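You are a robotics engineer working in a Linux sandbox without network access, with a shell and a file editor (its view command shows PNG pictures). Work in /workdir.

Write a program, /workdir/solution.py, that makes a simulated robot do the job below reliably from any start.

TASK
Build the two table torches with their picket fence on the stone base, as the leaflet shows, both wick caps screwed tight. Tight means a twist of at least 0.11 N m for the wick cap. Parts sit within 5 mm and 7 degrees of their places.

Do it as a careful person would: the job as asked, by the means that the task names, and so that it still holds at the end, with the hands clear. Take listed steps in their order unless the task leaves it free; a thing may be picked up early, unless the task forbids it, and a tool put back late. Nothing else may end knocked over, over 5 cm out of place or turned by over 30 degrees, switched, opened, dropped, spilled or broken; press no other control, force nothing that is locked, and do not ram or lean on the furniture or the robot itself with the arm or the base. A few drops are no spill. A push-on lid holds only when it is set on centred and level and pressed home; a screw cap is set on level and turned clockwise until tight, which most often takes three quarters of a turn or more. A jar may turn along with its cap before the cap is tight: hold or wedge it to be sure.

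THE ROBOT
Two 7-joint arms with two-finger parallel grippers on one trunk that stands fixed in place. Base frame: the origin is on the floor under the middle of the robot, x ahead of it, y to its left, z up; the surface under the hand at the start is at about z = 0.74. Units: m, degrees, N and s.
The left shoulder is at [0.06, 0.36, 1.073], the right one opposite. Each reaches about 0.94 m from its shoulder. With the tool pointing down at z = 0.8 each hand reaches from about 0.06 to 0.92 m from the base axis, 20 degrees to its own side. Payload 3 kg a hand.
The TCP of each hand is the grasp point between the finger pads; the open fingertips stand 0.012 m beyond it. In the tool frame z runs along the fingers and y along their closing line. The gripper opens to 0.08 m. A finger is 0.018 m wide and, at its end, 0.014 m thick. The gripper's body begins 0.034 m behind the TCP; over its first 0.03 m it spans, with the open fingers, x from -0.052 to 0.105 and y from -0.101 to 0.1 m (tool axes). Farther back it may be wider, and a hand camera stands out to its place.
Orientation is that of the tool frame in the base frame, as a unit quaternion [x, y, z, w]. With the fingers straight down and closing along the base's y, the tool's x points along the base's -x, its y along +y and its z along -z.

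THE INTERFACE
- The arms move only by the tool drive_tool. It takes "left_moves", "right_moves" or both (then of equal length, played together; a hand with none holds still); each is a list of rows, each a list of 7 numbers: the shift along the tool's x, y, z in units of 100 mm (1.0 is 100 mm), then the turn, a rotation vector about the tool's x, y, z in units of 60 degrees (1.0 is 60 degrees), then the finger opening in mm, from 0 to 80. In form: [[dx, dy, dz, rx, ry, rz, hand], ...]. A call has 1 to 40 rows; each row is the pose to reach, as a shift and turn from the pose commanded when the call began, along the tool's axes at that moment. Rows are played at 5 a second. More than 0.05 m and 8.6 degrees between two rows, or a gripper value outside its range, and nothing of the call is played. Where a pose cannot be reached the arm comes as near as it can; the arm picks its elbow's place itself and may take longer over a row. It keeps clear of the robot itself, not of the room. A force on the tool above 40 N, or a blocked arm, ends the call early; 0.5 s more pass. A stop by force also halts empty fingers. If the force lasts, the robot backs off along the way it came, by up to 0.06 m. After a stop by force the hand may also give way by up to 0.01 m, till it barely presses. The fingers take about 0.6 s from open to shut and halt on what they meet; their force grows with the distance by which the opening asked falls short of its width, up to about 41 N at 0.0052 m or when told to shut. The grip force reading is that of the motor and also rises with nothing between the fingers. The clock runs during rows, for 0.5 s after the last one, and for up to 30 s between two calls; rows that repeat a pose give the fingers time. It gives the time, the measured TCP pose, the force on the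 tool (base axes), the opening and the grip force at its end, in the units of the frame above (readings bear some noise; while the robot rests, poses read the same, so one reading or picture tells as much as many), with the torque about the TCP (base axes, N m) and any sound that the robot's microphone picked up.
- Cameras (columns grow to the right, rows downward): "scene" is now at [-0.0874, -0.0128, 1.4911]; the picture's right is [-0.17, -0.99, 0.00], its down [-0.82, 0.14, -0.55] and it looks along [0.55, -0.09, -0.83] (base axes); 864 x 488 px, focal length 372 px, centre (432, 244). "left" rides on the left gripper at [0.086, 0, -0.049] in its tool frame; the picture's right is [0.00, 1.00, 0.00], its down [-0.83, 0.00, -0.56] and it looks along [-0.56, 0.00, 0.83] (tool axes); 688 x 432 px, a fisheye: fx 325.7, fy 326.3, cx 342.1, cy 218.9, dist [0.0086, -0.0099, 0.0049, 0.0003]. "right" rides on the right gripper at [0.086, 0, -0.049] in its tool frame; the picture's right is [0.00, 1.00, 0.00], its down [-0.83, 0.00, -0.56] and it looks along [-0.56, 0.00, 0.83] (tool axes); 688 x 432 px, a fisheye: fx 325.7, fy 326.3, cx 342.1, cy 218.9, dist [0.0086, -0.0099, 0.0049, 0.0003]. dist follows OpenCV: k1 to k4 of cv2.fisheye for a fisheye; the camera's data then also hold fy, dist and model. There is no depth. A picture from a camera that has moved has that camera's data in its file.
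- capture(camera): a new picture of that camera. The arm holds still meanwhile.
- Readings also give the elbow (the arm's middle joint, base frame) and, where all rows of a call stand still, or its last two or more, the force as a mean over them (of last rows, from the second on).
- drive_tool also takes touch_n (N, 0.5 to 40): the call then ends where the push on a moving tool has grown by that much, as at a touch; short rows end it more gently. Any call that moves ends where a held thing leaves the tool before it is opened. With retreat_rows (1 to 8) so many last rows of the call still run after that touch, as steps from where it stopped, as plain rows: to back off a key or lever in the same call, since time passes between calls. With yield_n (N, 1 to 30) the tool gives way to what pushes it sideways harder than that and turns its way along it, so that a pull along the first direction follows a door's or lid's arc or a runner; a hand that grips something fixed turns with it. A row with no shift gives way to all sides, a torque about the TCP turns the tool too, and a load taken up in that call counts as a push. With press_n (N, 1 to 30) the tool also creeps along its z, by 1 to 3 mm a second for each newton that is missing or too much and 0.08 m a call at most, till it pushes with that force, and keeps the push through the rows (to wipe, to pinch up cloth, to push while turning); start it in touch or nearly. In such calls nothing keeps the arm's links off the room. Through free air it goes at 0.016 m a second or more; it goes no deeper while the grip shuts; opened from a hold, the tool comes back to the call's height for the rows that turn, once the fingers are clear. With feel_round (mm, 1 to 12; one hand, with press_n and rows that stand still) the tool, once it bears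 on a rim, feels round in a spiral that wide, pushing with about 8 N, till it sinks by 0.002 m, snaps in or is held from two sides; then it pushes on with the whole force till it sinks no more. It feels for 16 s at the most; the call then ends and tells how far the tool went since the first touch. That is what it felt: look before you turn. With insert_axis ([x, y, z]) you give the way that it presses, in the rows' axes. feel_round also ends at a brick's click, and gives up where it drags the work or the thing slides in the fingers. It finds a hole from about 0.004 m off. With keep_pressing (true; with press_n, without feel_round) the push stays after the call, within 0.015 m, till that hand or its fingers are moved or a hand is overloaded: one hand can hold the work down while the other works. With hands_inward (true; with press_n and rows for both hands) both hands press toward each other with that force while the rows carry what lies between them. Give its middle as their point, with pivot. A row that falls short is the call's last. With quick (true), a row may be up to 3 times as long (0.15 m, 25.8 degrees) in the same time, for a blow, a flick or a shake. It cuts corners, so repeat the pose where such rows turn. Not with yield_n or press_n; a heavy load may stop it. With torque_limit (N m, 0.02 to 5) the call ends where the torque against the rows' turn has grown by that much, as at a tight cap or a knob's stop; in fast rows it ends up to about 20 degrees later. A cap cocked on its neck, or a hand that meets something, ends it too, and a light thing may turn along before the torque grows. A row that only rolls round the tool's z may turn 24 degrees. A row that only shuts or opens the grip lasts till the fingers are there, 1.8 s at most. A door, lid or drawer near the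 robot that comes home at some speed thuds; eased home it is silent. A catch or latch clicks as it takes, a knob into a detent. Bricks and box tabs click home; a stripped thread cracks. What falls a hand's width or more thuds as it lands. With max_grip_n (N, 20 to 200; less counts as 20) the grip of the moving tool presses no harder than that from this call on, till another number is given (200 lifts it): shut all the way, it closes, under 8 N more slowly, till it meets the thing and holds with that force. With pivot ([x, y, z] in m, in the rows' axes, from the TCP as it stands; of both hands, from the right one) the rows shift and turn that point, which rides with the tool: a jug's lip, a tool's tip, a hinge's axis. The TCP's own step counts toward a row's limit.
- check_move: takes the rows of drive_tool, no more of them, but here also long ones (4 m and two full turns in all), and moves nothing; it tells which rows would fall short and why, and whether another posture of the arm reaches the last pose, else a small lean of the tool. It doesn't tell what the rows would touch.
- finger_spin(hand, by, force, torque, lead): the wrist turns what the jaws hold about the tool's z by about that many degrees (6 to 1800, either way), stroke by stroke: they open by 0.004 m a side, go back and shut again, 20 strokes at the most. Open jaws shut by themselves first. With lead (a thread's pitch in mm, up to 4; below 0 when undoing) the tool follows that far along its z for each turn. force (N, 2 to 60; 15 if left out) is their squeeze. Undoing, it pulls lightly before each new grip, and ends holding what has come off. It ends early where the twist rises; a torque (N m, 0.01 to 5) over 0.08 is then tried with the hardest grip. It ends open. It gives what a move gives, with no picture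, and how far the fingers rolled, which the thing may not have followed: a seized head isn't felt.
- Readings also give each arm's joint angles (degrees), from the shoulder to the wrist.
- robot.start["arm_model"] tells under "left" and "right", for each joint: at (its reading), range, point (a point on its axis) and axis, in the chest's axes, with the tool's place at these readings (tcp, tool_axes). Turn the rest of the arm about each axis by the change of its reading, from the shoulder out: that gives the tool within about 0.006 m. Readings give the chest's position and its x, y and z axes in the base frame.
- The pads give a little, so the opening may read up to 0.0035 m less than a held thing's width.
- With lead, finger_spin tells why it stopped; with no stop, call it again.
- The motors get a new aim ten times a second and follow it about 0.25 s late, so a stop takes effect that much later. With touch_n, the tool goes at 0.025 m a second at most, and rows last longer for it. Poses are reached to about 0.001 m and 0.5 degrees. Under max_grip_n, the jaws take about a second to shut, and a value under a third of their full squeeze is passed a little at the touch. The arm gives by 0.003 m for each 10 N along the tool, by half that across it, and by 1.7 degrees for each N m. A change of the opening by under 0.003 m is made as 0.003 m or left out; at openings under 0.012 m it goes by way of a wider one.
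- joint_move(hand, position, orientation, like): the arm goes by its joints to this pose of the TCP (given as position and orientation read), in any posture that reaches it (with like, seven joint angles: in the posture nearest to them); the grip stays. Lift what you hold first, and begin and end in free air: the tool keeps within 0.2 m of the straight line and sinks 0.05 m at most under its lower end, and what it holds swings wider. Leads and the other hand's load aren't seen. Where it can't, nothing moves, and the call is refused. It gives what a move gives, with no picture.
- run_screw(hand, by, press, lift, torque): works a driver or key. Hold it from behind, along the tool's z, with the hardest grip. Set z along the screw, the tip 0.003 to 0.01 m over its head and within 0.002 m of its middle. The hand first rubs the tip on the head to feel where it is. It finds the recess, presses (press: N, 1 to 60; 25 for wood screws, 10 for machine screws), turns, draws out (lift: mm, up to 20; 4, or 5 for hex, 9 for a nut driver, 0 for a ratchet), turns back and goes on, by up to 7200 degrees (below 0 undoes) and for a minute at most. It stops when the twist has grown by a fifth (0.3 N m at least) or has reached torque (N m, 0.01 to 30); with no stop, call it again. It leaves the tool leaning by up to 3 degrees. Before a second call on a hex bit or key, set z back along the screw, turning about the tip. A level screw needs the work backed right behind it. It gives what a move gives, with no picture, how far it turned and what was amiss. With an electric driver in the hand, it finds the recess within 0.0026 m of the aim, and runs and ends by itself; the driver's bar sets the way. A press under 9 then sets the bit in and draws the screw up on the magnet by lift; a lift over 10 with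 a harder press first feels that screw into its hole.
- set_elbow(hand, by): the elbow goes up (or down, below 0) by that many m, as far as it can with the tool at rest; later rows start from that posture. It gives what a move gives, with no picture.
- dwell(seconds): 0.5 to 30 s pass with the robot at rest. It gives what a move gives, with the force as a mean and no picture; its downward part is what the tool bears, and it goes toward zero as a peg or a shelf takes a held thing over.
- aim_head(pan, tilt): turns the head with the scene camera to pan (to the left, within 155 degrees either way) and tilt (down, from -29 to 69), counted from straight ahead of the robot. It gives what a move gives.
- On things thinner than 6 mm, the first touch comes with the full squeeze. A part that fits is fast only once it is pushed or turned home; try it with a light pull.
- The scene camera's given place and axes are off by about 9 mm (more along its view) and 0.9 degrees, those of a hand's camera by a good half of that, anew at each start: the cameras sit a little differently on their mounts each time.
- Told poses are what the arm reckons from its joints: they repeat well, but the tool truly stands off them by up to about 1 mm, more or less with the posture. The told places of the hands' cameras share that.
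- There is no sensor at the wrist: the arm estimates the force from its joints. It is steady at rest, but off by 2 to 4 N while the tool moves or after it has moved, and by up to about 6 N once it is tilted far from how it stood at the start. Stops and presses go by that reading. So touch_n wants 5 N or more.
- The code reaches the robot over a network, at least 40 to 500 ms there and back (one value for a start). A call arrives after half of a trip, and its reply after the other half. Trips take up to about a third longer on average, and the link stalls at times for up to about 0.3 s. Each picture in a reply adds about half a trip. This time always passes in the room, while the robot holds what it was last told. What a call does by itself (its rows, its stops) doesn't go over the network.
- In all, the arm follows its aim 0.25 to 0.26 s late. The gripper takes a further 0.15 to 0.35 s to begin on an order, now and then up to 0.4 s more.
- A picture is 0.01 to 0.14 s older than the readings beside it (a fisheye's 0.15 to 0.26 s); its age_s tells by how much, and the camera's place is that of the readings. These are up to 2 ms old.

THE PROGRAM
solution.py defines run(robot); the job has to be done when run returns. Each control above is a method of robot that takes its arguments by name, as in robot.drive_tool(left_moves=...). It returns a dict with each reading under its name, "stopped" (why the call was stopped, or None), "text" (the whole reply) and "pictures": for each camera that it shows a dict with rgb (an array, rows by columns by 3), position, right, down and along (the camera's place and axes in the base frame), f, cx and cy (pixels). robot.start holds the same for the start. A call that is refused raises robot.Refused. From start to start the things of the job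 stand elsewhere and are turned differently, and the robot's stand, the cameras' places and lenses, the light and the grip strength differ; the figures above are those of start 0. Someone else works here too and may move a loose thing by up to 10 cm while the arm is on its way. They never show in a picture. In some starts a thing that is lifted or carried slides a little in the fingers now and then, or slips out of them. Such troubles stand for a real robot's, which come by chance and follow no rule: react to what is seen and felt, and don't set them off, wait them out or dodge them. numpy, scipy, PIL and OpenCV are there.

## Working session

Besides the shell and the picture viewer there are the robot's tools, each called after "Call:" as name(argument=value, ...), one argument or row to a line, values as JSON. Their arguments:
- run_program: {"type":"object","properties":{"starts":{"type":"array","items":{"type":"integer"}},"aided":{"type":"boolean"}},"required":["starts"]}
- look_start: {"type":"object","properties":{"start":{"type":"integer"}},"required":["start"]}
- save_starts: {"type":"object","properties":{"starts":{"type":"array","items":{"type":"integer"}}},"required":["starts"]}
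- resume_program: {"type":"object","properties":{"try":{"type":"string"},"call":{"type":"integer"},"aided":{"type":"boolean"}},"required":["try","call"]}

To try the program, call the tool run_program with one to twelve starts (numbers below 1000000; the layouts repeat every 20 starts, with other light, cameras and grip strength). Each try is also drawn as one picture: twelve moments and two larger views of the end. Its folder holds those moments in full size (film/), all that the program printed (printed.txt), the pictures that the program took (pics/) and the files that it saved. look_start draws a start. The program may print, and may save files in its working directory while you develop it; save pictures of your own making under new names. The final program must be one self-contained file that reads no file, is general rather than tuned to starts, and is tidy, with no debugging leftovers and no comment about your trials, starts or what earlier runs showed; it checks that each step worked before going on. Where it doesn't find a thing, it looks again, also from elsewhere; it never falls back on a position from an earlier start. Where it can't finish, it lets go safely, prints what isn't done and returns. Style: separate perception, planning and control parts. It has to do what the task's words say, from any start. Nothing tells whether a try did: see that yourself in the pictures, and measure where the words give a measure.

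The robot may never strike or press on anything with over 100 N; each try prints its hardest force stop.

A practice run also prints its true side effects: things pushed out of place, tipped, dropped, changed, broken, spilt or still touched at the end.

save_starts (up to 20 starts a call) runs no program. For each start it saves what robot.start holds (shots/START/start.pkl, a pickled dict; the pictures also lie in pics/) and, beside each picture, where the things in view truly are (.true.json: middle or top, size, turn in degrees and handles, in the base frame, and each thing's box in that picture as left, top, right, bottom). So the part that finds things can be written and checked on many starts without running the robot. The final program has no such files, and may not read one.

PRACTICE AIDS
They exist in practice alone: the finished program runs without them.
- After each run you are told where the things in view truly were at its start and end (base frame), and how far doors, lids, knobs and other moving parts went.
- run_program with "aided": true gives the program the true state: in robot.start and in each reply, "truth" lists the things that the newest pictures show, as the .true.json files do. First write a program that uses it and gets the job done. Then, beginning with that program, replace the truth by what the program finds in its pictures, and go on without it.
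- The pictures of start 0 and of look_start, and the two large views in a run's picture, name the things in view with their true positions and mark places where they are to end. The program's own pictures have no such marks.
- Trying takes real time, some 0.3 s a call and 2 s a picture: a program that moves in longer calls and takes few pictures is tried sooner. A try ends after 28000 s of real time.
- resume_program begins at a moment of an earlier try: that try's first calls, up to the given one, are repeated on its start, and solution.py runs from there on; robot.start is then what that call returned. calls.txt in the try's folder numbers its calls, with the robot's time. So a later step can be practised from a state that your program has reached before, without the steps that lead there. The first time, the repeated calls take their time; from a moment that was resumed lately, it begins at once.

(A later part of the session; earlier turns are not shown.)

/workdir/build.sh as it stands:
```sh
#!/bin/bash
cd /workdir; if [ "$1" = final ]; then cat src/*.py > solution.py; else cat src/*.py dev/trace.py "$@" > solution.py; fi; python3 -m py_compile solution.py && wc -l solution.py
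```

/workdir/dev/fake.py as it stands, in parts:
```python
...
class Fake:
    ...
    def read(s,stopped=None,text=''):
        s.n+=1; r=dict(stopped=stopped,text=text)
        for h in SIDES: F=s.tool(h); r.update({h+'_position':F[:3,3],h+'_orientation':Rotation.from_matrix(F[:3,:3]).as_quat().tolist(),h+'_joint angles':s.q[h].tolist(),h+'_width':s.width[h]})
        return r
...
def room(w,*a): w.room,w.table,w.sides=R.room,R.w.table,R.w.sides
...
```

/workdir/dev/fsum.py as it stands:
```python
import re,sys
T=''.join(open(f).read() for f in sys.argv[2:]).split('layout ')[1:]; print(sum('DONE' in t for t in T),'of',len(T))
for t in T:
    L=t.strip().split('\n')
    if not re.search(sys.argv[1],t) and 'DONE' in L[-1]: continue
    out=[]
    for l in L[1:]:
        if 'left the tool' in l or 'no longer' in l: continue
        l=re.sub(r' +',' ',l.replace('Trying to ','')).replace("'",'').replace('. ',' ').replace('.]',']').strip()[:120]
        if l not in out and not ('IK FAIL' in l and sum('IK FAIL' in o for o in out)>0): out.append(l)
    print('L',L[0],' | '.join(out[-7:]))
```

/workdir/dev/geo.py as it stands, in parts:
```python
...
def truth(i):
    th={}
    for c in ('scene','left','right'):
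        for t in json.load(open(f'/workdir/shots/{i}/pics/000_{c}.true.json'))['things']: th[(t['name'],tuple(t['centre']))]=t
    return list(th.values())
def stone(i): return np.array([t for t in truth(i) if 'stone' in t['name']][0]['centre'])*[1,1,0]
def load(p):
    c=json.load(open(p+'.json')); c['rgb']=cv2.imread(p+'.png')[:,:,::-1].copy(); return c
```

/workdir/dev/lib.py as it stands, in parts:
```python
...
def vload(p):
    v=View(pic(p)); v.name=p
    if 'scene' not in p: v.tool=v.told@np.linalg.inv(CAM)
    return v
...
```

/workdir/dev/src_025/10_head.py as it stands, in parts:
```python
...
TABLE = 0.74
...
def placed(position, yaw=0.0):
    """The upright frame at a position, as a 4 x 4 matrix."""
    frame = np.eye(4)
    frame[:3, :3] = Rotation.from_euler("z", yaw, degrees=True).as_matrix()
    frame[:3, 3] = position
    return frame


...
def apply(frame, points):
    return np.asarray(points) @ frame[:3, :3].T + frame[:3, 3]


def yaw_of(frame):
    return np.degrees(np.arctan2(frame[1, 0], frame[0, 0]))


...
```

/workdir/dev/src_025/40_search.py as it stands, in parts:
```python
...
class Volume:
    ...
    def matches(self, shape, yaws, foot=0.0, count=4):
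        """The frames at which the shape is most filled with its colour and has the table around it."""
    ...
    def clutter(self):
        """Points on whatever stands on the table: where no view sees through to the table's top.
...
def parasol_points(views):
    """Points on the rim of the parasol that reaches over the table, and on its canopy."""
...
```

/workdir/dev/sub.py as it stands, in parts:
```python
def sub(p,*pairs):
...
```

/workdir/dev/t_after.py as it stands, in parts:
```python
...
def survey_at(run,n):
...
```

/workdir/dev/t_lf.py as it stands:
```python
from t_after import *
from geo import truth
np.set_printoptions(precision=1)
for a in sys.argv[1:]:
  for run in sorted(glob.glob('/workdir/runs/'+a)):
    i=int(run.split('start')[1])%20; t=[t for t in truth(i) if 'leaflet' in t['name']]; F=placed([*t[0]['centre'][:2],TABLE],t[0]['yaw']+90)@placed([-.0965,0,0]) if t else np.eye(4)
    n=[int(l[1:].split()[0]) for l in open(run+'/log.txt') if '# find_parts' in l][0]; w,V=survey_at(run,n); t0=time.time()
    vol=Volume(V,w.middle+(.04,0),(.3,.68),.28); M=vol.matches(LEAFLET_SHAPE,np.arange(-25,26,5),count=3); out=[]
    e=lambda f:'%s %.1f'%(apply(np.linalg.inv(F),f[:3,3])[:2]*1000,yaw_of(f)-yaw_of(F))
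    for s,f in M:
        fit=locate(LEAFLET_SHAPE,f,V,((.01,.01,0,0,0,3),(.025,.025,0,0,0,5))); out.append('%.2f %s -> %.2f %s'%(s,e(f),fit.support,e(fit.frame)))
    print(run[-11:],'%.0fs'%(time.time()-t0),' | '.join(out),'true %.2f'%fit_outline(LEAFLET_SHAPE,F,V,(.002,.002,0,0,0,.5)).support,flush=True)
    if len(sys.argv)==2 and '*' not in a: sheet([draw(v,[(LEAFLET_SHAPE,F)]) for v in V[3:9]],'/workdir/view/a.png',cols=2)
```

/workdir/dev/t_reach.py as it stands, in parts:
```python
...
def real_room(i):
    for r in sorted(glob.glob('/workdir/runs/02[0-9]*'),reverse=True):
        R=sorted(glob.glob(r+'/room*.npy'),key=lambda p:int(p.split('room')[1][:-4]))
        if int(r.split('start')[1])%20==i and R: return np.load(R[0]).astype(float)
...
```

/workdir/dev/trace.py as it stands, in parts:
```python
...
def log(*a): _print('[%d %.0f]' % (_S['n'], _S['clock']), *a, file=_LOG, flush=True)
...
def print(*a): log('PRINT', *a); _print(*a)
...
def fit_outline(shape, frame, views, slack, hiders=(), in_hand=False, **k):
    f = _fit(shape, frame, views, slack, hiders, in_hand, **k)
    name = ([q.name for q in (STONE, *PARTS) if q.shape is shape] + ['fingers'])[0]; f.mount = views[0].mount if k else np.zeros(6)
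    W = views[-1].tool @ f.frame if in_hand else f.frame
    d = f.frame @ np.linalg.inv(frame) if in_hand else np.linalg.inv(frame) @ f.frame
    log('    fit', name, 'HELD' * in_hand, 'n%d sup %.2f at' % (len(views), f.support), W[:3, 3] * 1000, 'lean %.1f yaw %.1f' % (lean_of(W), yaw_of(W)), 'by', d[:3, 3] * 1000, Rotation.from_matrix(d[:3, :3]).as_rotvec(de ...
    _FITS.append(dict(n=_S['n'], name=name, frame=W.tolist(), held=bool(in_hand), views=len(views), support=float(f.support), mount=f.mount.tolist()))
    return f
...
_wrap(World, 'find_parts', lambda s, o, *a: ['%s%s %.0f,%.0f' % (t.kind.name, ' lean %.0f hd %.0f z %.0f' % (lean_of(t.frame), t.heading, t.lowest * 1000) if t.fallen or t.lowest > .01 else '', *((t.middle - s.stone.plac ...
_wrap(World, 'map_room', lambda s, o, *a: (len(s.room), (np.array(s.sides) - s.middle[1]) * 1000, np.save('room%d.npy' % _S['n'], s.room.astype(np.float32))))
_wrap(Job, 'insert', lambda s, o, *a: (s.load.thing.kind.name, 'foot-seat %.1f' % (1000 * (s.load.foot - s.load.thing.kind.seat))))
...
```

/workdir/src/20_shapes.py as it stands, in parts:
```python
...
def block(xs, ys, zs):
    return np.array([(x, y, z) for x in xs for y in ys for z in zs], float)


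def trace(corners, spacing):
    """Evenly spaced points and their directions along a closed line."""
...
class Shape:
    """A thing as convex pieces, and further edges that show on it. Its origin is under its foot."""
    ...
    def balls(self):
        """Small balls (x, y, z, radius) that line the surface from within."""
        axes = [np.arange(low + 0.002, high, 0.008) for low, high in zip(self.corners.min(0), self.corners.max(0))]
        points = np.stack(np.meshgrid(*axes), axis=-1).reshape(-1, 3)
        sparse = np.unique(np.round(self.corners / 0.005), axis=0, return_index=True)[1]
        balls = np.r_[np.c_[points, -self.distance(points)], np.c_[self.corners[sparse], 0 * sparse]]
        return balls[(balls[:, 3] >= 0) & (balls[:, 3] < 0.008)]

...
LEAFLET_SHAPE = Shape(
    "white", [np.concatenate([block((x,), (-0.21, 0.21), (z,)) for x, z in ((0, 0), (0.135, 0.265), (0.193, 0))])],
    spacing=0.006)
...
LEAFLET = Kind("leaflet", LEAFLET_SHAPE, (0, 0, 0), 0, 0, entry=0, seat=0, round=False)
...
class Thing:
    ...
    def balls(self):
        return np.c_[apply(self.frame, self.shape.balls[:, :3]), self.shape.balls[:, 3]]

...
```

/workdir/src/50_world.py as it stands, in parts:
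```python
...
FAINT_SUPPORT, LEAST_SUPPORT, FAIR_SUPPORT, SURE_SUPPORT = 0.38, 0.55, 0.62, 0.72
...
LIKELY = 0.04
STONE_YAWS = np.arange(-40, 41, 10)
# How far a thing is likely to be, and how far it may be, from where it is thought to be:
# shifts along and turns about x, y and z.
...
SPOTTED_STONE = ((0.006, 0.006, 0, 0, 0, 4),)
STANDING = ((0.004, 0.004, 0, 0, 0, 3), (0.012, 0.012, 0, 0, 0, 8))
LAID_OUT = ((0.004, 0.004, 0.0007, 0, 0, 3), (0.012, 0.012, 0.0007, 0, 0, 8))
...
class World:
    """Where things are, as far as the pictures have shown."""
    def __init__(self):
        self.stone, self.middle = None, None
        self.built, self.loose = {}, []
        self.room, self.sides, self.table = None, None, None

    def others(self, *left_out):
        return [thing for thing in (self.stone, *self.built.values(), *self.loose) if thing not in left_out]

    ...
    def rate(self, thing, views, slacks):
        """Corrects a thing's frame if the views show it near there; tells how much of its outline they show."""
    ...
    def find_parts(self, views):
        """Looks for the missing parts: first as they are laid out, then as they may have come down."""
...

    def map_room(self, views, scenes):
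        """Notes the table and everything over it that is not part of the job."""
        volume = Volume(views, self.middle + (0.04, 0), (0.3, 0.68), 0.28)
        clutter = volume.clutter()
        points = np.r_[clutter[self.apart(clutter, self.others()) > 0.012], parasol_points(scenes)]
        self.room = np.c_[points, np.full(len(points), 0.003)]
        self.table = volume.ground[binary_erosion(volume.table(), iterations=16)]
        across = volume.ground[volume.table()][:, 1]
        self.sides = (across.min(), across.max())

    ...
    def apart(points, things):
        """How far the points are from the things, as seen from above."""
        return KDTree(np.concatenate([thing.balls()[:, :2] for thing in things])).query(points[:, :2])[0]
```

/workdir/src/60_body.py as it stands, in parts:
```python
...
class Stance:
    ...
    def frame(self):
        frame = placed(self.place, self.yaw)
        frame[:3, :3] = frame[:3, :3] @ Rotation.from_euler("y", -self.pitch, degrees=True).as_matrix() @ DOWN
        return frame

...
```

```bash
cd /workdir/dev; python3 - <<'EOF'
from sub import sub
sub('src/50_world.py',
('''STONE_YAWS = np.arange(-40, 41, 10)
''','''STONE_YAWS, LEAFLET_YAWS = np.arange(-40, 41, 10), np.arange(-25, 26, 5)
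'''),
('''STANDING = (''','''SPOTTED_LEAFLET = ((0.01, 0.01, 0, 0, 0, 3), (0.025, 0.025, 0, 0, 0, 5))
STANDING = ('''),
('''    def map_room(self, views, scenes):
''','''    def find_leaflet(self, volume, views):
        """The leaflet, or None if the views do not show it well."""
        things = [Thing(LEAFLET, frame) for _, frame in volume.matches(LEAFLET.shape, LEAFLET_YAWS, count=3)]
        supports = {thing: self.rate(thing, views, SPOTTED_LEAFLET) for thing in things}
        return max((thing for thing in things if supports[thing] >= FAIR_SUPPORT), key=supports.get, default=None)

    def map_room(self, views, scenes):
'''),
('''        clutter = volume.clutter()
        points = np.r_[clutter[self.apart(clutter, self.others()) > 0.012], parasol_points(scenes)]
''','''        points = volume.clutter()
        points = points[self.apart(points, self.others()) > 0.012]
        if leaflet := self.find_leaflet(volume, views):
            points = np.r_[points[self.apart(points, [leaflet]) > 0.03], leaflet.balls()[::5, :3]]
        points = np.r_[points, parasol_points(scenes)]
'''))
EOF
cd ..; ./build.sh; cd dev; cat lib.py | head -30; cat t_reach.py; python3 -c "
from lib import *
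print(len(LEAFLET_SHAPE.balls), np.histogram(LEAFLET_SHAPE.balls[:,3]))"
```

```text
1971 solution.py
import glob,json,os,sys,time,pickle
for _f in sorted(glob.glob('/workdir/src/*.py')): exec(compile(open(_f).read(),_f,'exec'))
np.set_printoptions(precision=4, suppress=True, linewidth=200)
from sheet import sheet
def pic(p):
    c=json.load(open(p[:-4]+'.json')); c['rgb']=cv2.imread(p)[:,:,::-1].copy(); return c
CAM=np.eye(4); CAM[:3,:3]=np.array([[0,1,0],[-.8276,0,-.5613],[-.5613,0,.8276]]).T; CAM[:3,3]=[.086,0,-.049]
def vload(p):
    v=View(pic(p)); v.name=p
    if 'scene' not in p: v.tool=v.told@np.linalg.inv(CAM)
    return v
def draw(view,items,scale=1,crop=None,hiders=()):
    im=cv2.resize(view.rgb[:,:,::-1],None,fx=scale,fy=scale,interpolation=cv2.INTER_CUBIC); allp=[]
    for k,(shape,frame) in enumerate(items):
        px,_,_=edge_rows(shape,frame,view,hiders,frame); px=(px+.5)*scale-.5; allp.append(px)
        for x,y in px: cv2.circle(im,(int(x*16),int(y*16)),14 if scale>1 else 8,[(255,0,255),(255,255,0),(0,0,255)][k%3],-1,cv2.LINE_AA,4)
    if crop:
        P=np.concatenate(allp)
        if len(P)==0: P=np.zeros((1,2))
        c=((P.min(0)+P.max(0))/2).astype(int); im=cv2.getRectSubPix(im,crop,(float(c[0]),float(c[1])))
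    return im[::-1,::-1].copy() if view.fisheye is not None else im
def things(run): 
    T={}
    for t in json.load(open(run+'/truth.json')): T.setdefault(t['name'].split()[-1],[]).append(t)
    return T
def hand_views(run,h): return [vload(p) for p in sorted(glob.glob(f'{run}/pics/*_{h}.png')) if '/000_' not in p]
def calibrated(run):
    T=things(run); c=np.array(T['stone'][0]['centre']); F=placed([c[0],c[1],TABLE]); out={}
    for h in ('left','right'):
        V=hand_views(run,h)
# t_reach.py seed layouts : share of dropped parts for which no grasp can be approached
from t_plan import *
import lib, collections
rng=np.random.default_rng(int(sys.argv[1])); np.set_printoptions(precision=0)
def real_room(i):
    for r in sorted(glob.glob('/workdir/runs/02[0-9]*'),reverse=True):
        R=sorted(glob.glob(r+'/room*.npy'),key=lambda p:int(p.split('room')[1][:-4]))
        if int(r.split('start')[1])%20==i and R: return np.load(R[0]).astype(float)
def dropped(w,k):
    c=w.stone.place; two=[t for t in w.loose if t.kind is k]; rng.shuffle(two); old=two[0]; order=list(PARTS); j=order.index(k); second=rng.random()<.5
    y=-HOLE_Y if second else HOLE_Y
    built=[w.stone]+[Thing(q,w.seat(q,a)) for q in order[:j] for a in PARTS[q].values()]+[Thing(k,w.seat(k,HOLE_Y))]*second
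    loose=[t for t in w.loose if order.index(t.kind)>j]+[two[1]]*(not second)
    u=np.clip(rng.uniform(-.6,1.2),0,1); lean=0 if rng.random()<.5 else rng.choice(k.lies)
    for n in range(300):
        at=old.place[:2]+u*(w.seat(k,y)[:2,3]-old.place[:2])+rng.normal(size=2)*((.045 if lean else .02)+n*.0005)
        th=Thing(k,tipped(lean)).set_on(at,rng.uniform(-180,180))
        if w.on_stone(th):
            if np.abs((th.middle-c)[:2]/[.05,.115]).max()>1: continue
            th.frame[2,3]+=STONE_TOP+.001
        B=th.balls()
        if min(o.shape.distance(apply(np.linalg.inv(o.frame),B[:,:3])).min() for o in built+loose)>.0 and cdist(B[:,:2],w.room[w.room[:,2]<.8,:2]).min()>.003 and th.middle[0]>c[0]-.18: break
    return th,built,loose,y
def ok(pl,th,others):
    ob={h:pl.obstacles(h,others) for h in SIDES}
    return any(pl.approach(g,ob[g.hand]).cost<np.inf for g in pl.grasps(th,others))
if __name__=='__main__':
  N=collections.Counter()
  for i in map(int,sys.argv[2:]):
    w,pl=synth(i); c=w.stone.place; true=w.room; room=real_room(i)
    if room is None: continue
    for k in (CANE,BASKET,BASKET,CANISTER,CANISTER,CAP,CAP)*2:
        w.room=room; th,built,loose,y=dropped(w,k); N['all']+=1
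        if ok(pl,th,built): continue
        N['none']+=1; P=lib.PITCHES; lib.PITCHES=MORE_PITCHES; a=ok(pl,th,built); w.room=true; b=ok(pl,th,built); lib.PITCHES=P; N['pitch']+=a; N['true']+=b
        print(i,c[0].round(2),k.name,'l%.0f h%.0f z%.0f'%(lean_of(th.frame),th.heading,th.lowest*1000),(th.middle-c)[:2]*100,'pitch'*a,'true'*b,flush=True)
  print(N)
5559 (array([ 536,  212, 2159,  408,  459,  408,  153,  306,  408,  510]), array([0.    , 0.0008, 0.0016, 0.0024, 0.0031, 0.0039, 0.0047, 0.0055, 0.0063, 0.0071, 0.0079]))
```

```bash
cd /workdir/dev; python3 - <<'EOF'
from sub import sub
sub('src/50_world.py',
(('''        points = volume.clutter()
''','''        self.table = volume.ground['''),
'''        clutter, sheet = volume.clutter(), np.zeros((0, 4))
        clutter = clutter[self.apart(clutter, self.others()) > 0.012]
        if leaflet := self.find_leaflet(volume, views):
            clutter, sheet = clutter[self.apart(clutter, [leaflet]) > 0.03], leaflet.balls()[::4]
        points = np.r_[clutter, parasol_points(scenes)]
        self.room = np.r_[np.c_[points, np.zeros(len(points))], sheet] + (0, 0, 0, 0.003)
'''))
EOF
cat sub.py; sed -n '/def map_room/,/def apart/p' ../src/50_world.py
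```

```text
def sub(p,*pairs):
    p='/workdir/'+p; s=open(p).read()
    for a,b in pairs:
        if isinstance(a,tuple):
            i=s.index(a[0]); j=s.index(a[1],i) if a[1] else len(s); s=s[:i]+b+s[j:]
        else:
            assert s.count(a)==1,(p,a,s.count(a))
            s=s.replace(a,b)
    open(p,'w').write(s)
    def map_room(self, views, scenes):
        """Notes the table and everything over it that is not part of the job."""
        volume = Volume(views, self.middle + (0.04, 0), (0.3, 0.68), 0.28)
        clutter, sheet = volume.clutter(), np.zeros((0, 4))
        clutter = clutter[self.apart(clutter, self.others()) > 0.012]
        if leaflet := self.find_leaflet(volume, views):
            clutter, sheet = clutter[self.apart(clutter, [leaflet]) > 0.03], leaflet.balls()[::4]
        points = np.r_[clutter, parasol_points(scenes)]
        self.room = np.r_[np.c_[points, np.zeros(len(points))], sheet] + (0, 0, 0, 0.003)
        self.table = volume.ground[binary_erosion(volume.table(), iterations=16)]
        across = volume.ground[volume.table()][:, 1]
        self.sides = (across.min(), across.max())

    @staticmethod
    def apart(points, things):
```

```bash
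cd /workdir/dev; cat > t_map.py <<'EOF'
# t_map.py runs : map_room offline, with the leaflet's error
from t_after import *
from geo import truth
np.set_printoptions(precision=1)
def plot(w,room):
    c=w.stone.place; im=np.zeros((600,1300,3),np.uint8)
    for x,y,z,_ in room[np.argsort(room[:,2])]:
        h=int(np.clip((z-.74)/.3,0,1)*170); cv2.circle(im,(int(650-(y-c[1])*1000),int(400-(x-c[0])*1000)),4,[int(v) for v in cv2.cvtColor(np.uint8([[[h,255,255]]]),cv2.COLOR_HSV2BGR)[0,0]],-1)
    for t in w.others():
        for x,y,z,_ in t.balls(): cv2.circle(im,(int(650-(y-c[1])*1000),int(400-(x-c[0])*1000)),1,(255,255,255),-1)
    return im
ims=[]
for a in sys.argv[1:]:
  for run in sorted(glob.glob('/workdir/runs/'+a)):
    i=int(run.split('start')[1])%20; t=[t for t in truth(i) if 'leaflet' in t['name']]; F=placed([*t[0]['centre'][:2],TABLE],t[0]['yaw']+90)@placed([-.0965,0,0]) if t else np.eye(4)
    n=[int(l[1:].split()[0]) for l in open(run+'/log.txt') if '# find_parts' in l][0]; w,V=survey_at(run,n); w.find_parts(V); t0=time.time()
    g=World.find_leaflet; got=[]
    def spy(s,*a): got.append(g(s,*a)); return got[-1]
    World.find_leaflet=spy; w.map_room(V,[vload(p) for p in glob.glob(run+'/pics/*scene.png')]); World.find_leaflet=g; L=got[0]
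    print(run[-11:],'%.0fs'%(time.time()-t0),len(w.room),L and '%s %.1f'%(apply(np.linalg.inv(F),L.place)[:2]*1000,yaw_of(L.frame)-yaw_of(F)),flush=True)
    np.save('/workdir/dev/maps/%d.npy'%i,w.room); ims.append(plot(w,w.room))
sheet(ims[:4],'/workdir/view/a.png',cols=2)
EOF
mkdir -p maps; (python3 t_map.py '024_*' > o1.txt 2>&1 &) ; python3 t_map.py '023_*' '022_start20*' 022_start210 022_start215 021_start8 > o2.txt 2>&1; sleep 5; cat o1.txt o2.txt
```

```text
24_start400 5s 3220 [ 3.  -0.1] -0.6
23_start301 5s 3067 [2.7 0.2] -0.1
Traceback (most recent call last):
  File "/workdir/dev/t_map.py", line 16, in <module>
    n=[int(l[1:].split()[0]) for l in open(run+'/log.txt') if '# find_parts' in l][0]; w,V=survey_at(run,n); w.find_parts(V); t0=time.time()
      ~~~~~~~~~~~~~~~~~~~~~~~~~~~~~~~~~~~~~~~~~~~~~~~~~~~~~~~~~~~~~~~~~~~~~~~~~~~~^^^
IndexError: list index out of range
```

```bash
cd /workdir/dev; pkill -f t_map.py; cat o1.txt; for r in ../runs/02[2345]*; do echo -n "$(basename $r):$(grep -c '# find_parts' $r/log.txt) "; done; echo; sed -i "s|    i=int(run.split|    if not os.path.exists(run+'/fits.json') or '# find_parts' not in open(run+'/log.txt').read(): continue\n    i=int(run.split|" t_map.py; (timeout 560 python3 t_map.py '024_*' > o1.txt 2>&1 &) ; timeout 560 python3 t_map.py '023_*' '022_start20*' 022_start210 022_start215 > o2.txt 2>&1; sleep 25; cat o1.txt o2.txt
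```

```text
24_start400 5s 3220 [ 3.  -0.1] -0.6
24_start402 3s 3212 [4.8 0.7] 0.0
022_start200:2 022_start203:3 022_start204:13 022_start207:1 022_start209:2 022_start210:7 022_start215:2 022_start218:1 023_start301:16 023_start303:0 023_start306:9 023_start312:15 023_start313:16 023_start317:8 024_start400:1 024_start402:1 024_start405:1 024_start406:1 024_start408:1 024_start409:1 024_start411:1 024_start414:1 024_start416:1 024_start417:1 024_start418:1 024_start419:1 025_start400:18 025_start402:21 025_start405:15 025_start406:9 025_start408:9 025_start409:17 025_start411:11 025_start414:5 025_start416:16 025_start417:21 
24_start400 5s 3220 [ 3.  -0.1] -0.6
24_start402 6s 3212 [4.8 0.7] 0.0
24_start405 5s 3274 [ 3.2 -0.9] -0.1
24_start406 5s 4579 None
24_start408 5s 3162 [4.4 0.9] -0.2
24_start409 5s 3262 [2.  1.3] -0.4
24_start411 6s 3261 [ 3.1 -0.5] 0.2
24_start414 6s 3207 [2.7 0.5] -0.4
24_start416 4s 3066 None
24_start417 6s 3127 [ 2.4 -0.8] 0.3
24_start418 5s 3112 [ 953.4 -292.1] -20.0
24_start419 5s 3245 [3.3 1.6] -0.3
23_start301 5s 3067 [2.7 0.2] -0.1
23_start306 7s 3234 [ 2.5 -0.9] 0.1
23_start312 5s 3284 [4.2 2. ] -0.1
23_start313 5s 3243 [3.  0.5] -0.3
23_start317 6s 3289 [ 2.6 -1.8] 0.2
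22_start200 5s 3009 [ 4.  -0.2] -0.6
22_start203 5s 3100 [ 4.6 -1. ] 0.3
22_start204 5s 3278 [ 4.4 -1.7] -0.1
22_start207 6s 3325 [ 807. -283.] -0.7
22_start209 3s 3285 [4.4 1.5] -0.2
22_start210 3s 3143 [3.4 1.3] -0.1
22_start215 3s 3252 [ 2.8 -0.2] -0.6
```

```bash
cd /workdir/dev; python3 t_lf.py 024_start406 024_start416 2>&1; python3 t_map.py 024_start406 024_start416 024_start418 024_start417
```

```text
24_start406 3s 0.54 [-26.3  10.4] -1.0 -> 0.62 [ 2.8 -0.2] 0.2 | 0.52 [11. -7.] 14.0 -> 0.32 [ 28.5 -11.3] 8.0 | 0.50 [-46.1  39.7] -11.0 -> 0.54 [ 3.1 -3.3] 0.2 true 0.62
24_start416 3s 0.54 [90.8 29.4] -34.0 -> 0.21 [94.2 31.9] -31.2 | 0.53 [-30.5  -2.2] 1.0 -> 0.58 [ 3.5 -1.9] 0.3 | 0.50 [-54.7  24.5] -9.0 -> 0.58 [ 3.5 -1.9] 0.3 true 0.58
24_start406 4s 4579 None
24_start416 3s 3066 None
24_start418 3s 3112 [ 953.4 -292.1] -20.0
24_start417 4s 3127 [ 2.4 -0.8] 0.3
```

View /workdir/view/a.png

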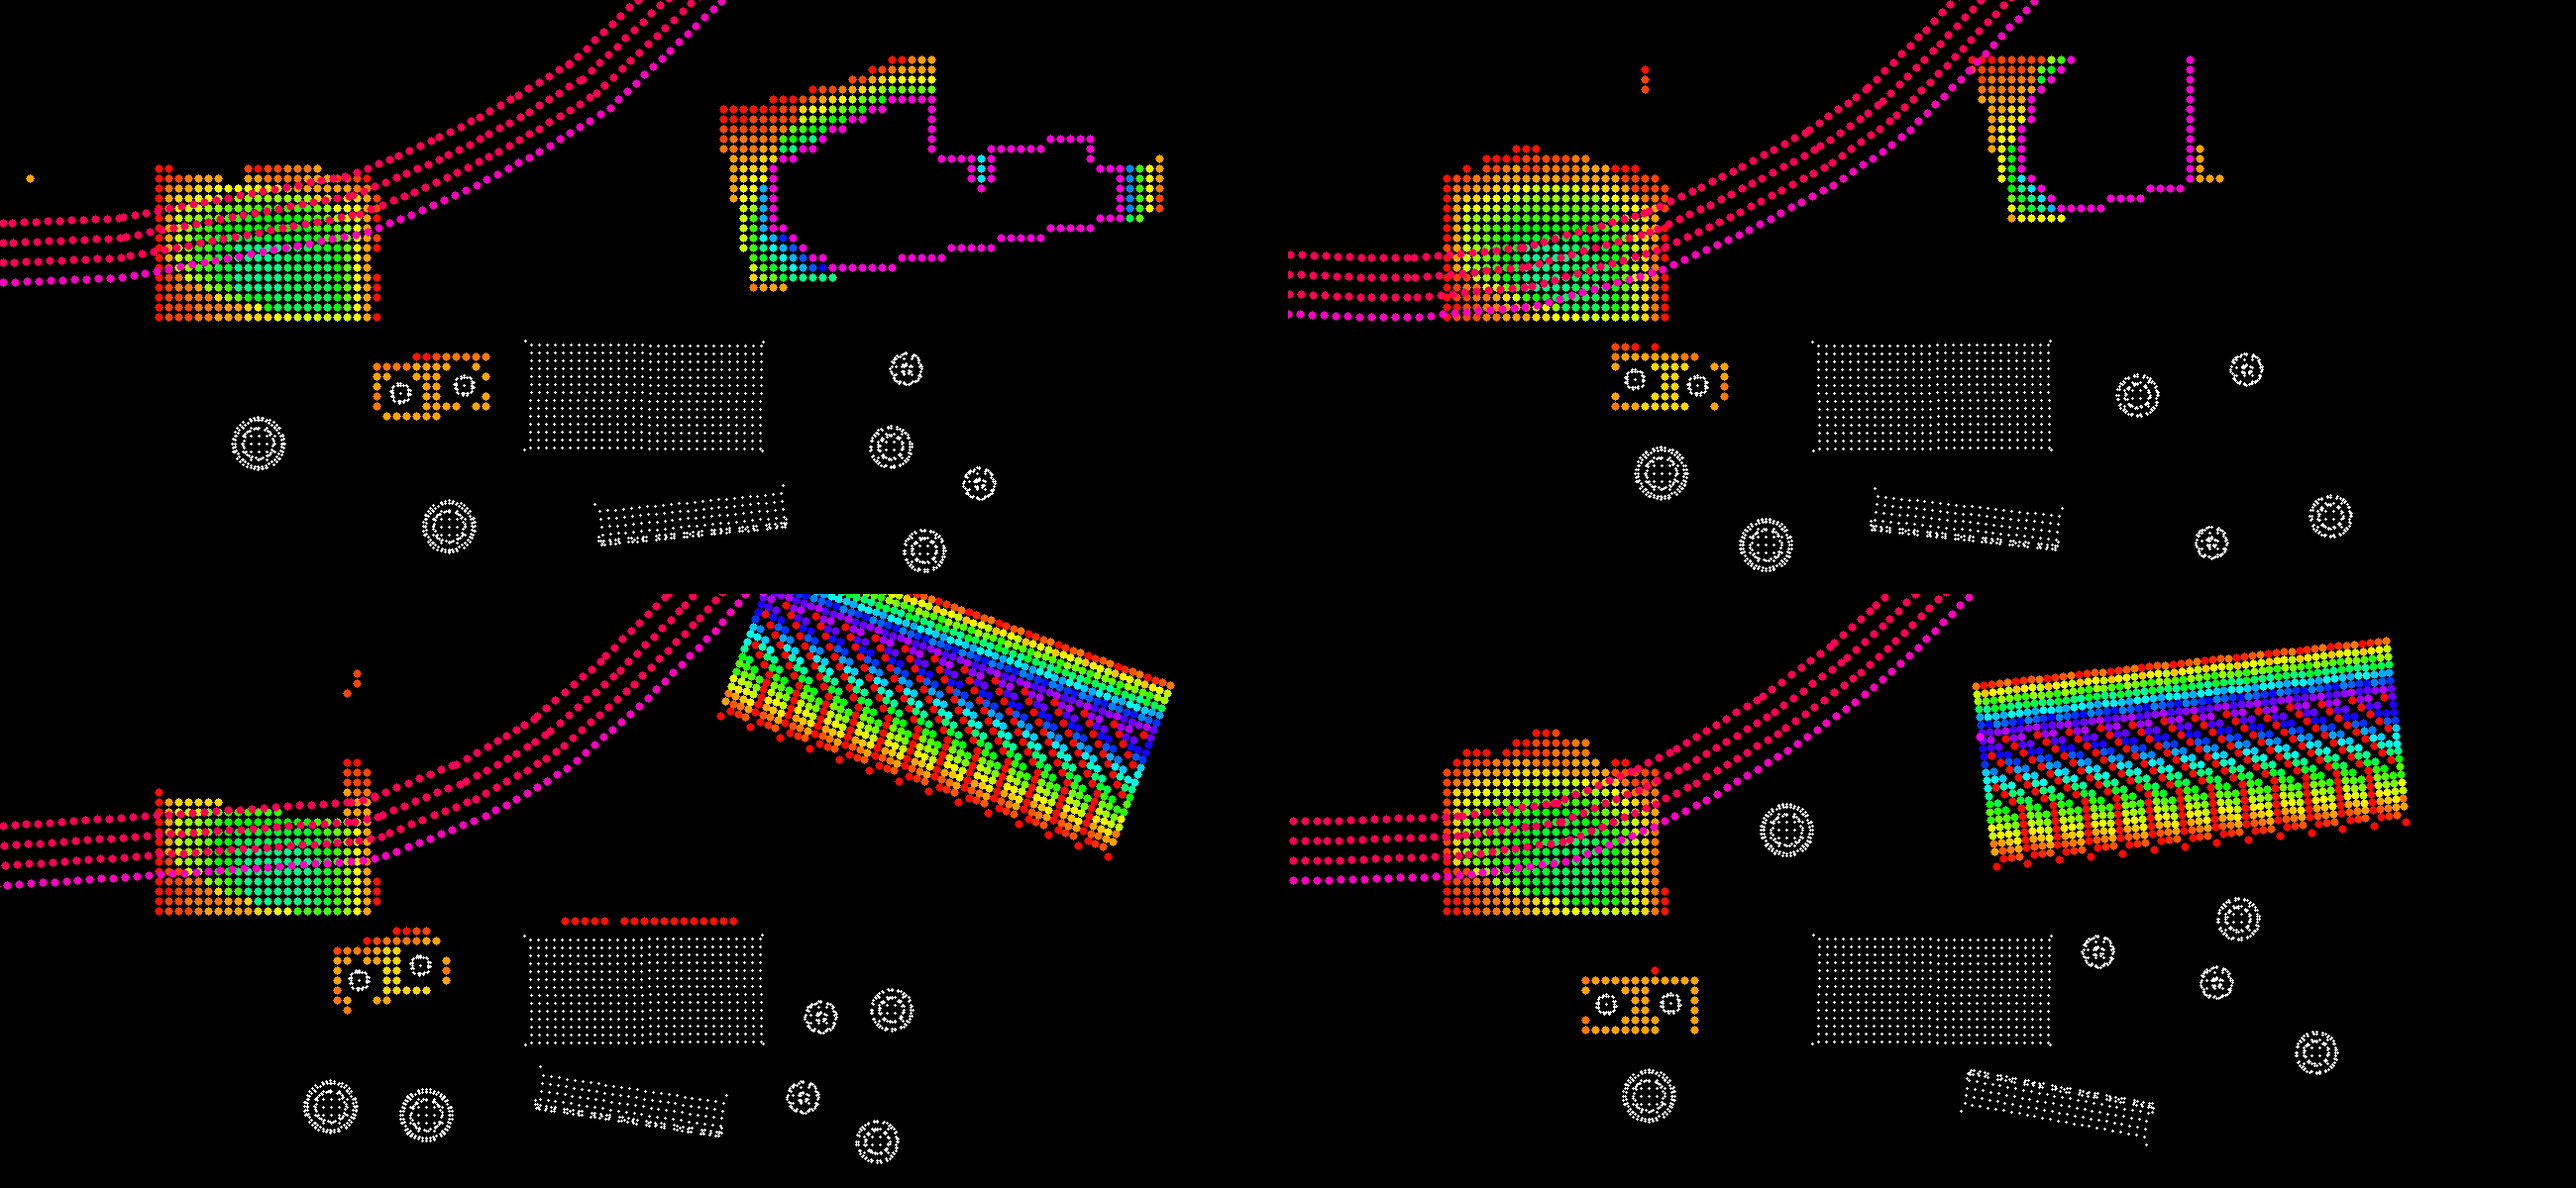

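```bash
cd /workdir/dev; cat > t_lf2.py <<'EOF'
from t_after import *
from geo import truth
from itertools import product
D=[]
for a in ('024_start400','024_start406','024_start416','024_start417','024_start409','024_start411'):
    run='/workdir/runs/'+a; i=int(run.split('start')[1])%20; t=[t for t in truth(i) if 'leaflet' in t['name']][0]; F=placed([*t['centre'][:2],TABLE],t['yaw']+90)@placed([-.0965,0,0])
    n=[int(l[1:].split()[0]) for l in open(run+'/log.txt') if '# find_parts' in l][0]; w,V=survey_at(run,n); D.append((F,V)); print(t['size'],t['centre'])
for tx,tz,hw in list(product((.115,.125,.135,.145),(.255,.26,.265,.27),(.21,)))+[(.135,.265,.208),(.135,.265,.212)]:
    S=Shape("white",[np.concatenate([block((x,),(-hw,hw),(z,)) for x,z in ((0,0),(tx,tz),(.193,0))])],spacing=.006)
    R=[fit_outline(S,F,V,(.004,.002,0,0,0,.5)) for F,V in D]
    print(tx,tz,hw,' '.join('%.2f'%r.support for r in R),'mean %.3f'%np.mean([r.support for r in R]),'dx %.1f'%np.mean([apply(np.linalg.inv(F),r.frame[:3,3])[0]*1000 for r,(F,V) in zip(R,D)]))
EOF
python3 t_lf2.py
```

```text
[0.42, 0.193, 0.265] [0.729, -0.26, 0.873]
[0.42, 0.193, 0.265] [0.838, -0.267, 0.873]
[0.42, 0.193, 0.265] [0.913, -0.233, 0.873]
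[0.42, 0.193, 0.265] [0.738, -0.231, 0.873]
[0.42, 0.193, 0.265] [0.781, -0.202, 0.873]
[0.42, 0.193, 0.265] [0.823, -0.203, 0.873]
0.115 0.255 0.21 0.64 0.58 0.59 0.57 0.68 0.68 mean 0.624 dx 2.9
0.115 0.26 0.21 0.64 0.57 0.60 0.57 0.68 0.67 mean 0.621 dx 2.9
0.115 0.265 0.21 0.63 0.55 0.61 0.56 0.68 0.66 mean 0.615 dx 2.9
0.115 0.27 0.21 0.63 0.55 0.60 0.55 0.67 0.65 mean 0.609 dx 2.9
0.125 0.255 0.21 0.69 0.59 0.57 0.62 0.72 0.70 mean 0.649 dx 2.9
0.125 0.26 0.21 0.69 0.59 0.56 0.60 0.71 0.70 mean 0.641 dx 2.9
0.125 0.265 0.21 0.67 0.58 0.57 0.59 0.71 0.70 mean 0.636 dx 2.9
0.125 0.27 0.21 0.66 0.59 0.56 0.59 0.70 0.70 mean 0.633 dx 2.9
0.135 0.255 0.21 0.70 0.64 0.57 0.71 0.78 0.73 mean 0.687 dx 2.8
0.135 0.26 0.21 0.71 0.64 0.59 0.68 0.76 0.72 mean 0.683 dx 2.8
0.135 0.265 0.21 0.71 0.61 0.58 0.66 0.76 0.72 mean 0.674 dx 2.8
0.135 0.27 0.21 0.71 0.60 0.57 0.63 0.75 0.71 mean 0.661 dx 2.8
0.145 0.255 0.21 0.65 0.51 0.51 0.63 0.66 0.59 mean 0.591 dx 2.8
0.145 0.26 0.21 0.65 0.53 0.52 0.65 0.67 0.62 mean 0.607 dx 2.7
0.145 0.265 0.21 0.67 0.52 0.54 0.71 0.74 0.66 mean 0.640 dx 2.7
0.145 0.27 0.21 0.68 0.61 0.56 0.72 0.78 0.71 mean 0.677 dx 2.8
0.135 0.265 0.208 0.62 0.57 0.54 0.62 0.66 0.67 mean 0.614 dx 2.8
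0.135 0.265 0.212 0.65 0.61 0.56 0.59 0.68 0.69 mean 0.629 dx 2.9
```

```bash
cd /workdir/dev; python3 - <<'EOF'
from sub import sub
sub('src/20_shapes.py',('(0.135, 0.265)','(0.135, 0.262)'))
sub('src/50_world.py',
('''        self.room, self.sides, self.table = None, None, None
''','''        self.room, self.sides, self.table, self.leaflet = None, None, None, None
'''),
(('''        """The leaflet, or None if''','''    def map_room'''),
'''        things = [Thing(LEAFLET, frame) for _, frame in volume.matches(LEAFLET.shape, LEAFLET_YAWS, count=4)]
        supports = {thing: self.rate(thing, views, SPOTTED_LEAFLET) for thing in things}
        if max(supports.values()) >= LEAST_SUPPORT:
            self.leaflet = max(supports, key=supports.get)

'''),
(('''        clutter, sheet = volume''','''        self.table = volume.ground['''),
'''        clutter, sheet = volume.clutter(), np.zeros((0, 4))
        clutter = clutter[self.apart(clutter, self.others()) > 0.012]
        self.find_leaflet(volume, views)
        if self.leaflet:
            clutter = clutter[self.apart(clutter, [self.leaflet]) > 0.03]
            sheet = self.leaflet.balls()[::4] + (0, 0, 0, 0.006)
        points = np.r_[clutter, parasol_points(scenes)]
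        self.room = np.r_[np.c_[points, np.full(len(points), 0.003)], sheet]
'''))
s=open('t_map.py').read()
s=s.replace("    g=World.find_leaflet; got=[]\n    def spy(s,*a): got.append(g(s,*a)); return got[-1]\n    World.find_leaflet=spy; ","    ").replace("; World.find_leaflet=g; L=got[0]","; L=w.leaflet")
open('t_map.py','w').write(s)
sub('dev/trace.py',("(len(s.room), (np.array","(len(s.room), bool(s.leaflet), (np.array"))
sub('dev/t_reach.py',("def real_room(i):\n","def real_room(i):\n    if os.path.exists('/workdir/dev/maps/%d.npy'%i): return np.load('/workdir/dev/maps/%d.npy'%i)\n"))
EOF
(timeout 560 python3 t_map.py '024_*' > o1.txt 2>&1 &) ; timeout 560 python3 t_map.py '023_*' '022_start20*' 022_start210 022_start215 > o2.txt 2>&1; sleep 25; cat o1.txt o2.txt; ls maps
```

```text
24_start400 6s 3154 [2.9 0. ] -0.6
24_start402 6s 3146 [4.9 0.7] -0.0
24_start405 6s 3208 [ 3.2 -1. ] -0.1
24_start406 7s 3143 [ 2.9 -0.2] 0.2
24_start408 6s 3096 [4.4 0.7] -0.3
24_start409 6s 3196 [2.  1.4] -0.4
24_start411 8s 3195 [ 3.2 -0.4] 0.2
24_start414 6s 3141 [2.7 0.5] -0.4
24_start416 5s 3135 [ 3.5 -2. ] 0.4
24_start417 8s 3061 [ 2.5 -0.9] 0.3
24_start418 5s 3046 [ 953.5 -292. ] -20.0
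24_start419 5s 3179 [3.2 1.8] -0.3
23_start301 5s 3001 [2.7 0.2] -0.1
23_start306 6s 3168 [ 2.5 -0.9] 0.1
23_start312 7s 3218 [4.1 2. ] -0.1
23_start313 6s 3177 [3.  0.4] -0.2
23_start317 7s 3223 [ 2.6 -1.8] 0.2
22_start200 7s 2943 [ 4.  -0.1] -0.6
22_start203 5s 3034 [ 4.6 -1.2] 0.3
22_start204 6s 3212 [ 4.3 -1.7] -0.1
22_start207 8s 3259 [ 807.  -283.1] -0.7
22_start209 5s 3219 [4.4 1.5] -0.2
22_start210 3s 3077 [3.4 1.3] -0.1
22_start215 3s 3186 [ 2.8 -0.2] -0.6
0.npy
1.npy
10.npy
11.npy
12.npy
13.npy
14.npy
15.npy
16.npy
17.npy
18.npy
19.npy
2.npy
3.npy
4.npy
5.npy
6.npy
7.npy
8.npy
9.npy
```

```bash
cd /workdir/dev; (TELE=.15 timeout 570 python3 fake.py .08 0 1 2 3 4 5 6 7 8 9 > fa.txt 2>&1 &) ; TELE=.15 timeout 560 python3 fake.py .08 10 11 12 13 14 15 16 17 18 19 > fb.txt 2>&1; sleep 10; python3 fsum.py 'HIT|IK FAIL|dear' fa.txt fb.txt
```

```text
4 of 5
L 2 DROP basket l179 [-15 43 4] | fit the right basket: there is no clear way for the basket. | -> [fit the right basket] 124 calls 465s
L 11 TELE canister [ 2 -31] | DROP canister l90 [ -3 -15 2] | ready canister [ -3 -15] l90 -> [ -5 -28] l90 cost 9.4 | ready canister [ -6 -28] l90 -> [ -9 -28] l5 cost 0.8 | HIT right 0 [ -5 -27 2] pitch 24 [make_ready, pick, pick, feel, drive] | TELE cap [ 2 -23] | -> DONE 295 calls 48s
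```

```bash
cd /workdir; ./build.sh; cp -r src dev/src_026; cd dev; (TELE=.15 nohup timeout 4000 python3 fake.py .08 3 4 5 6 7 8 9 12 13 14 15 16 17 18 19 > fa.txt 2>&1 &) ; cat fb.txt | tail -12
```

```text
1973 solution.py
  -> DONE 211 calls 25s
layout 11
   TELE canister [  2. -31.]
Trying to fit the right canister: the canister is no longer where it was.
   DROP canister l90 [ -3. -15.   2.]
Trying to fit the right canister: the held thing left the tool.
   ready canister [ -3. -15.] l90 -> [ -5. -28.] l90 cost 9.4
   ready canister [ -6. -28.] l90 -> [ -9. -28.] l5 cost 0.8
   HIT right 0 [ -5. -27.   2.] pitch 24 ['make_ready', 'pick', 'pick', 'feel', 'drive']
   TELE cap [  2. -23.]
Trying to fit the left cap: the cap is no longer where it was.
  -> DONE 295 calls 48s
```

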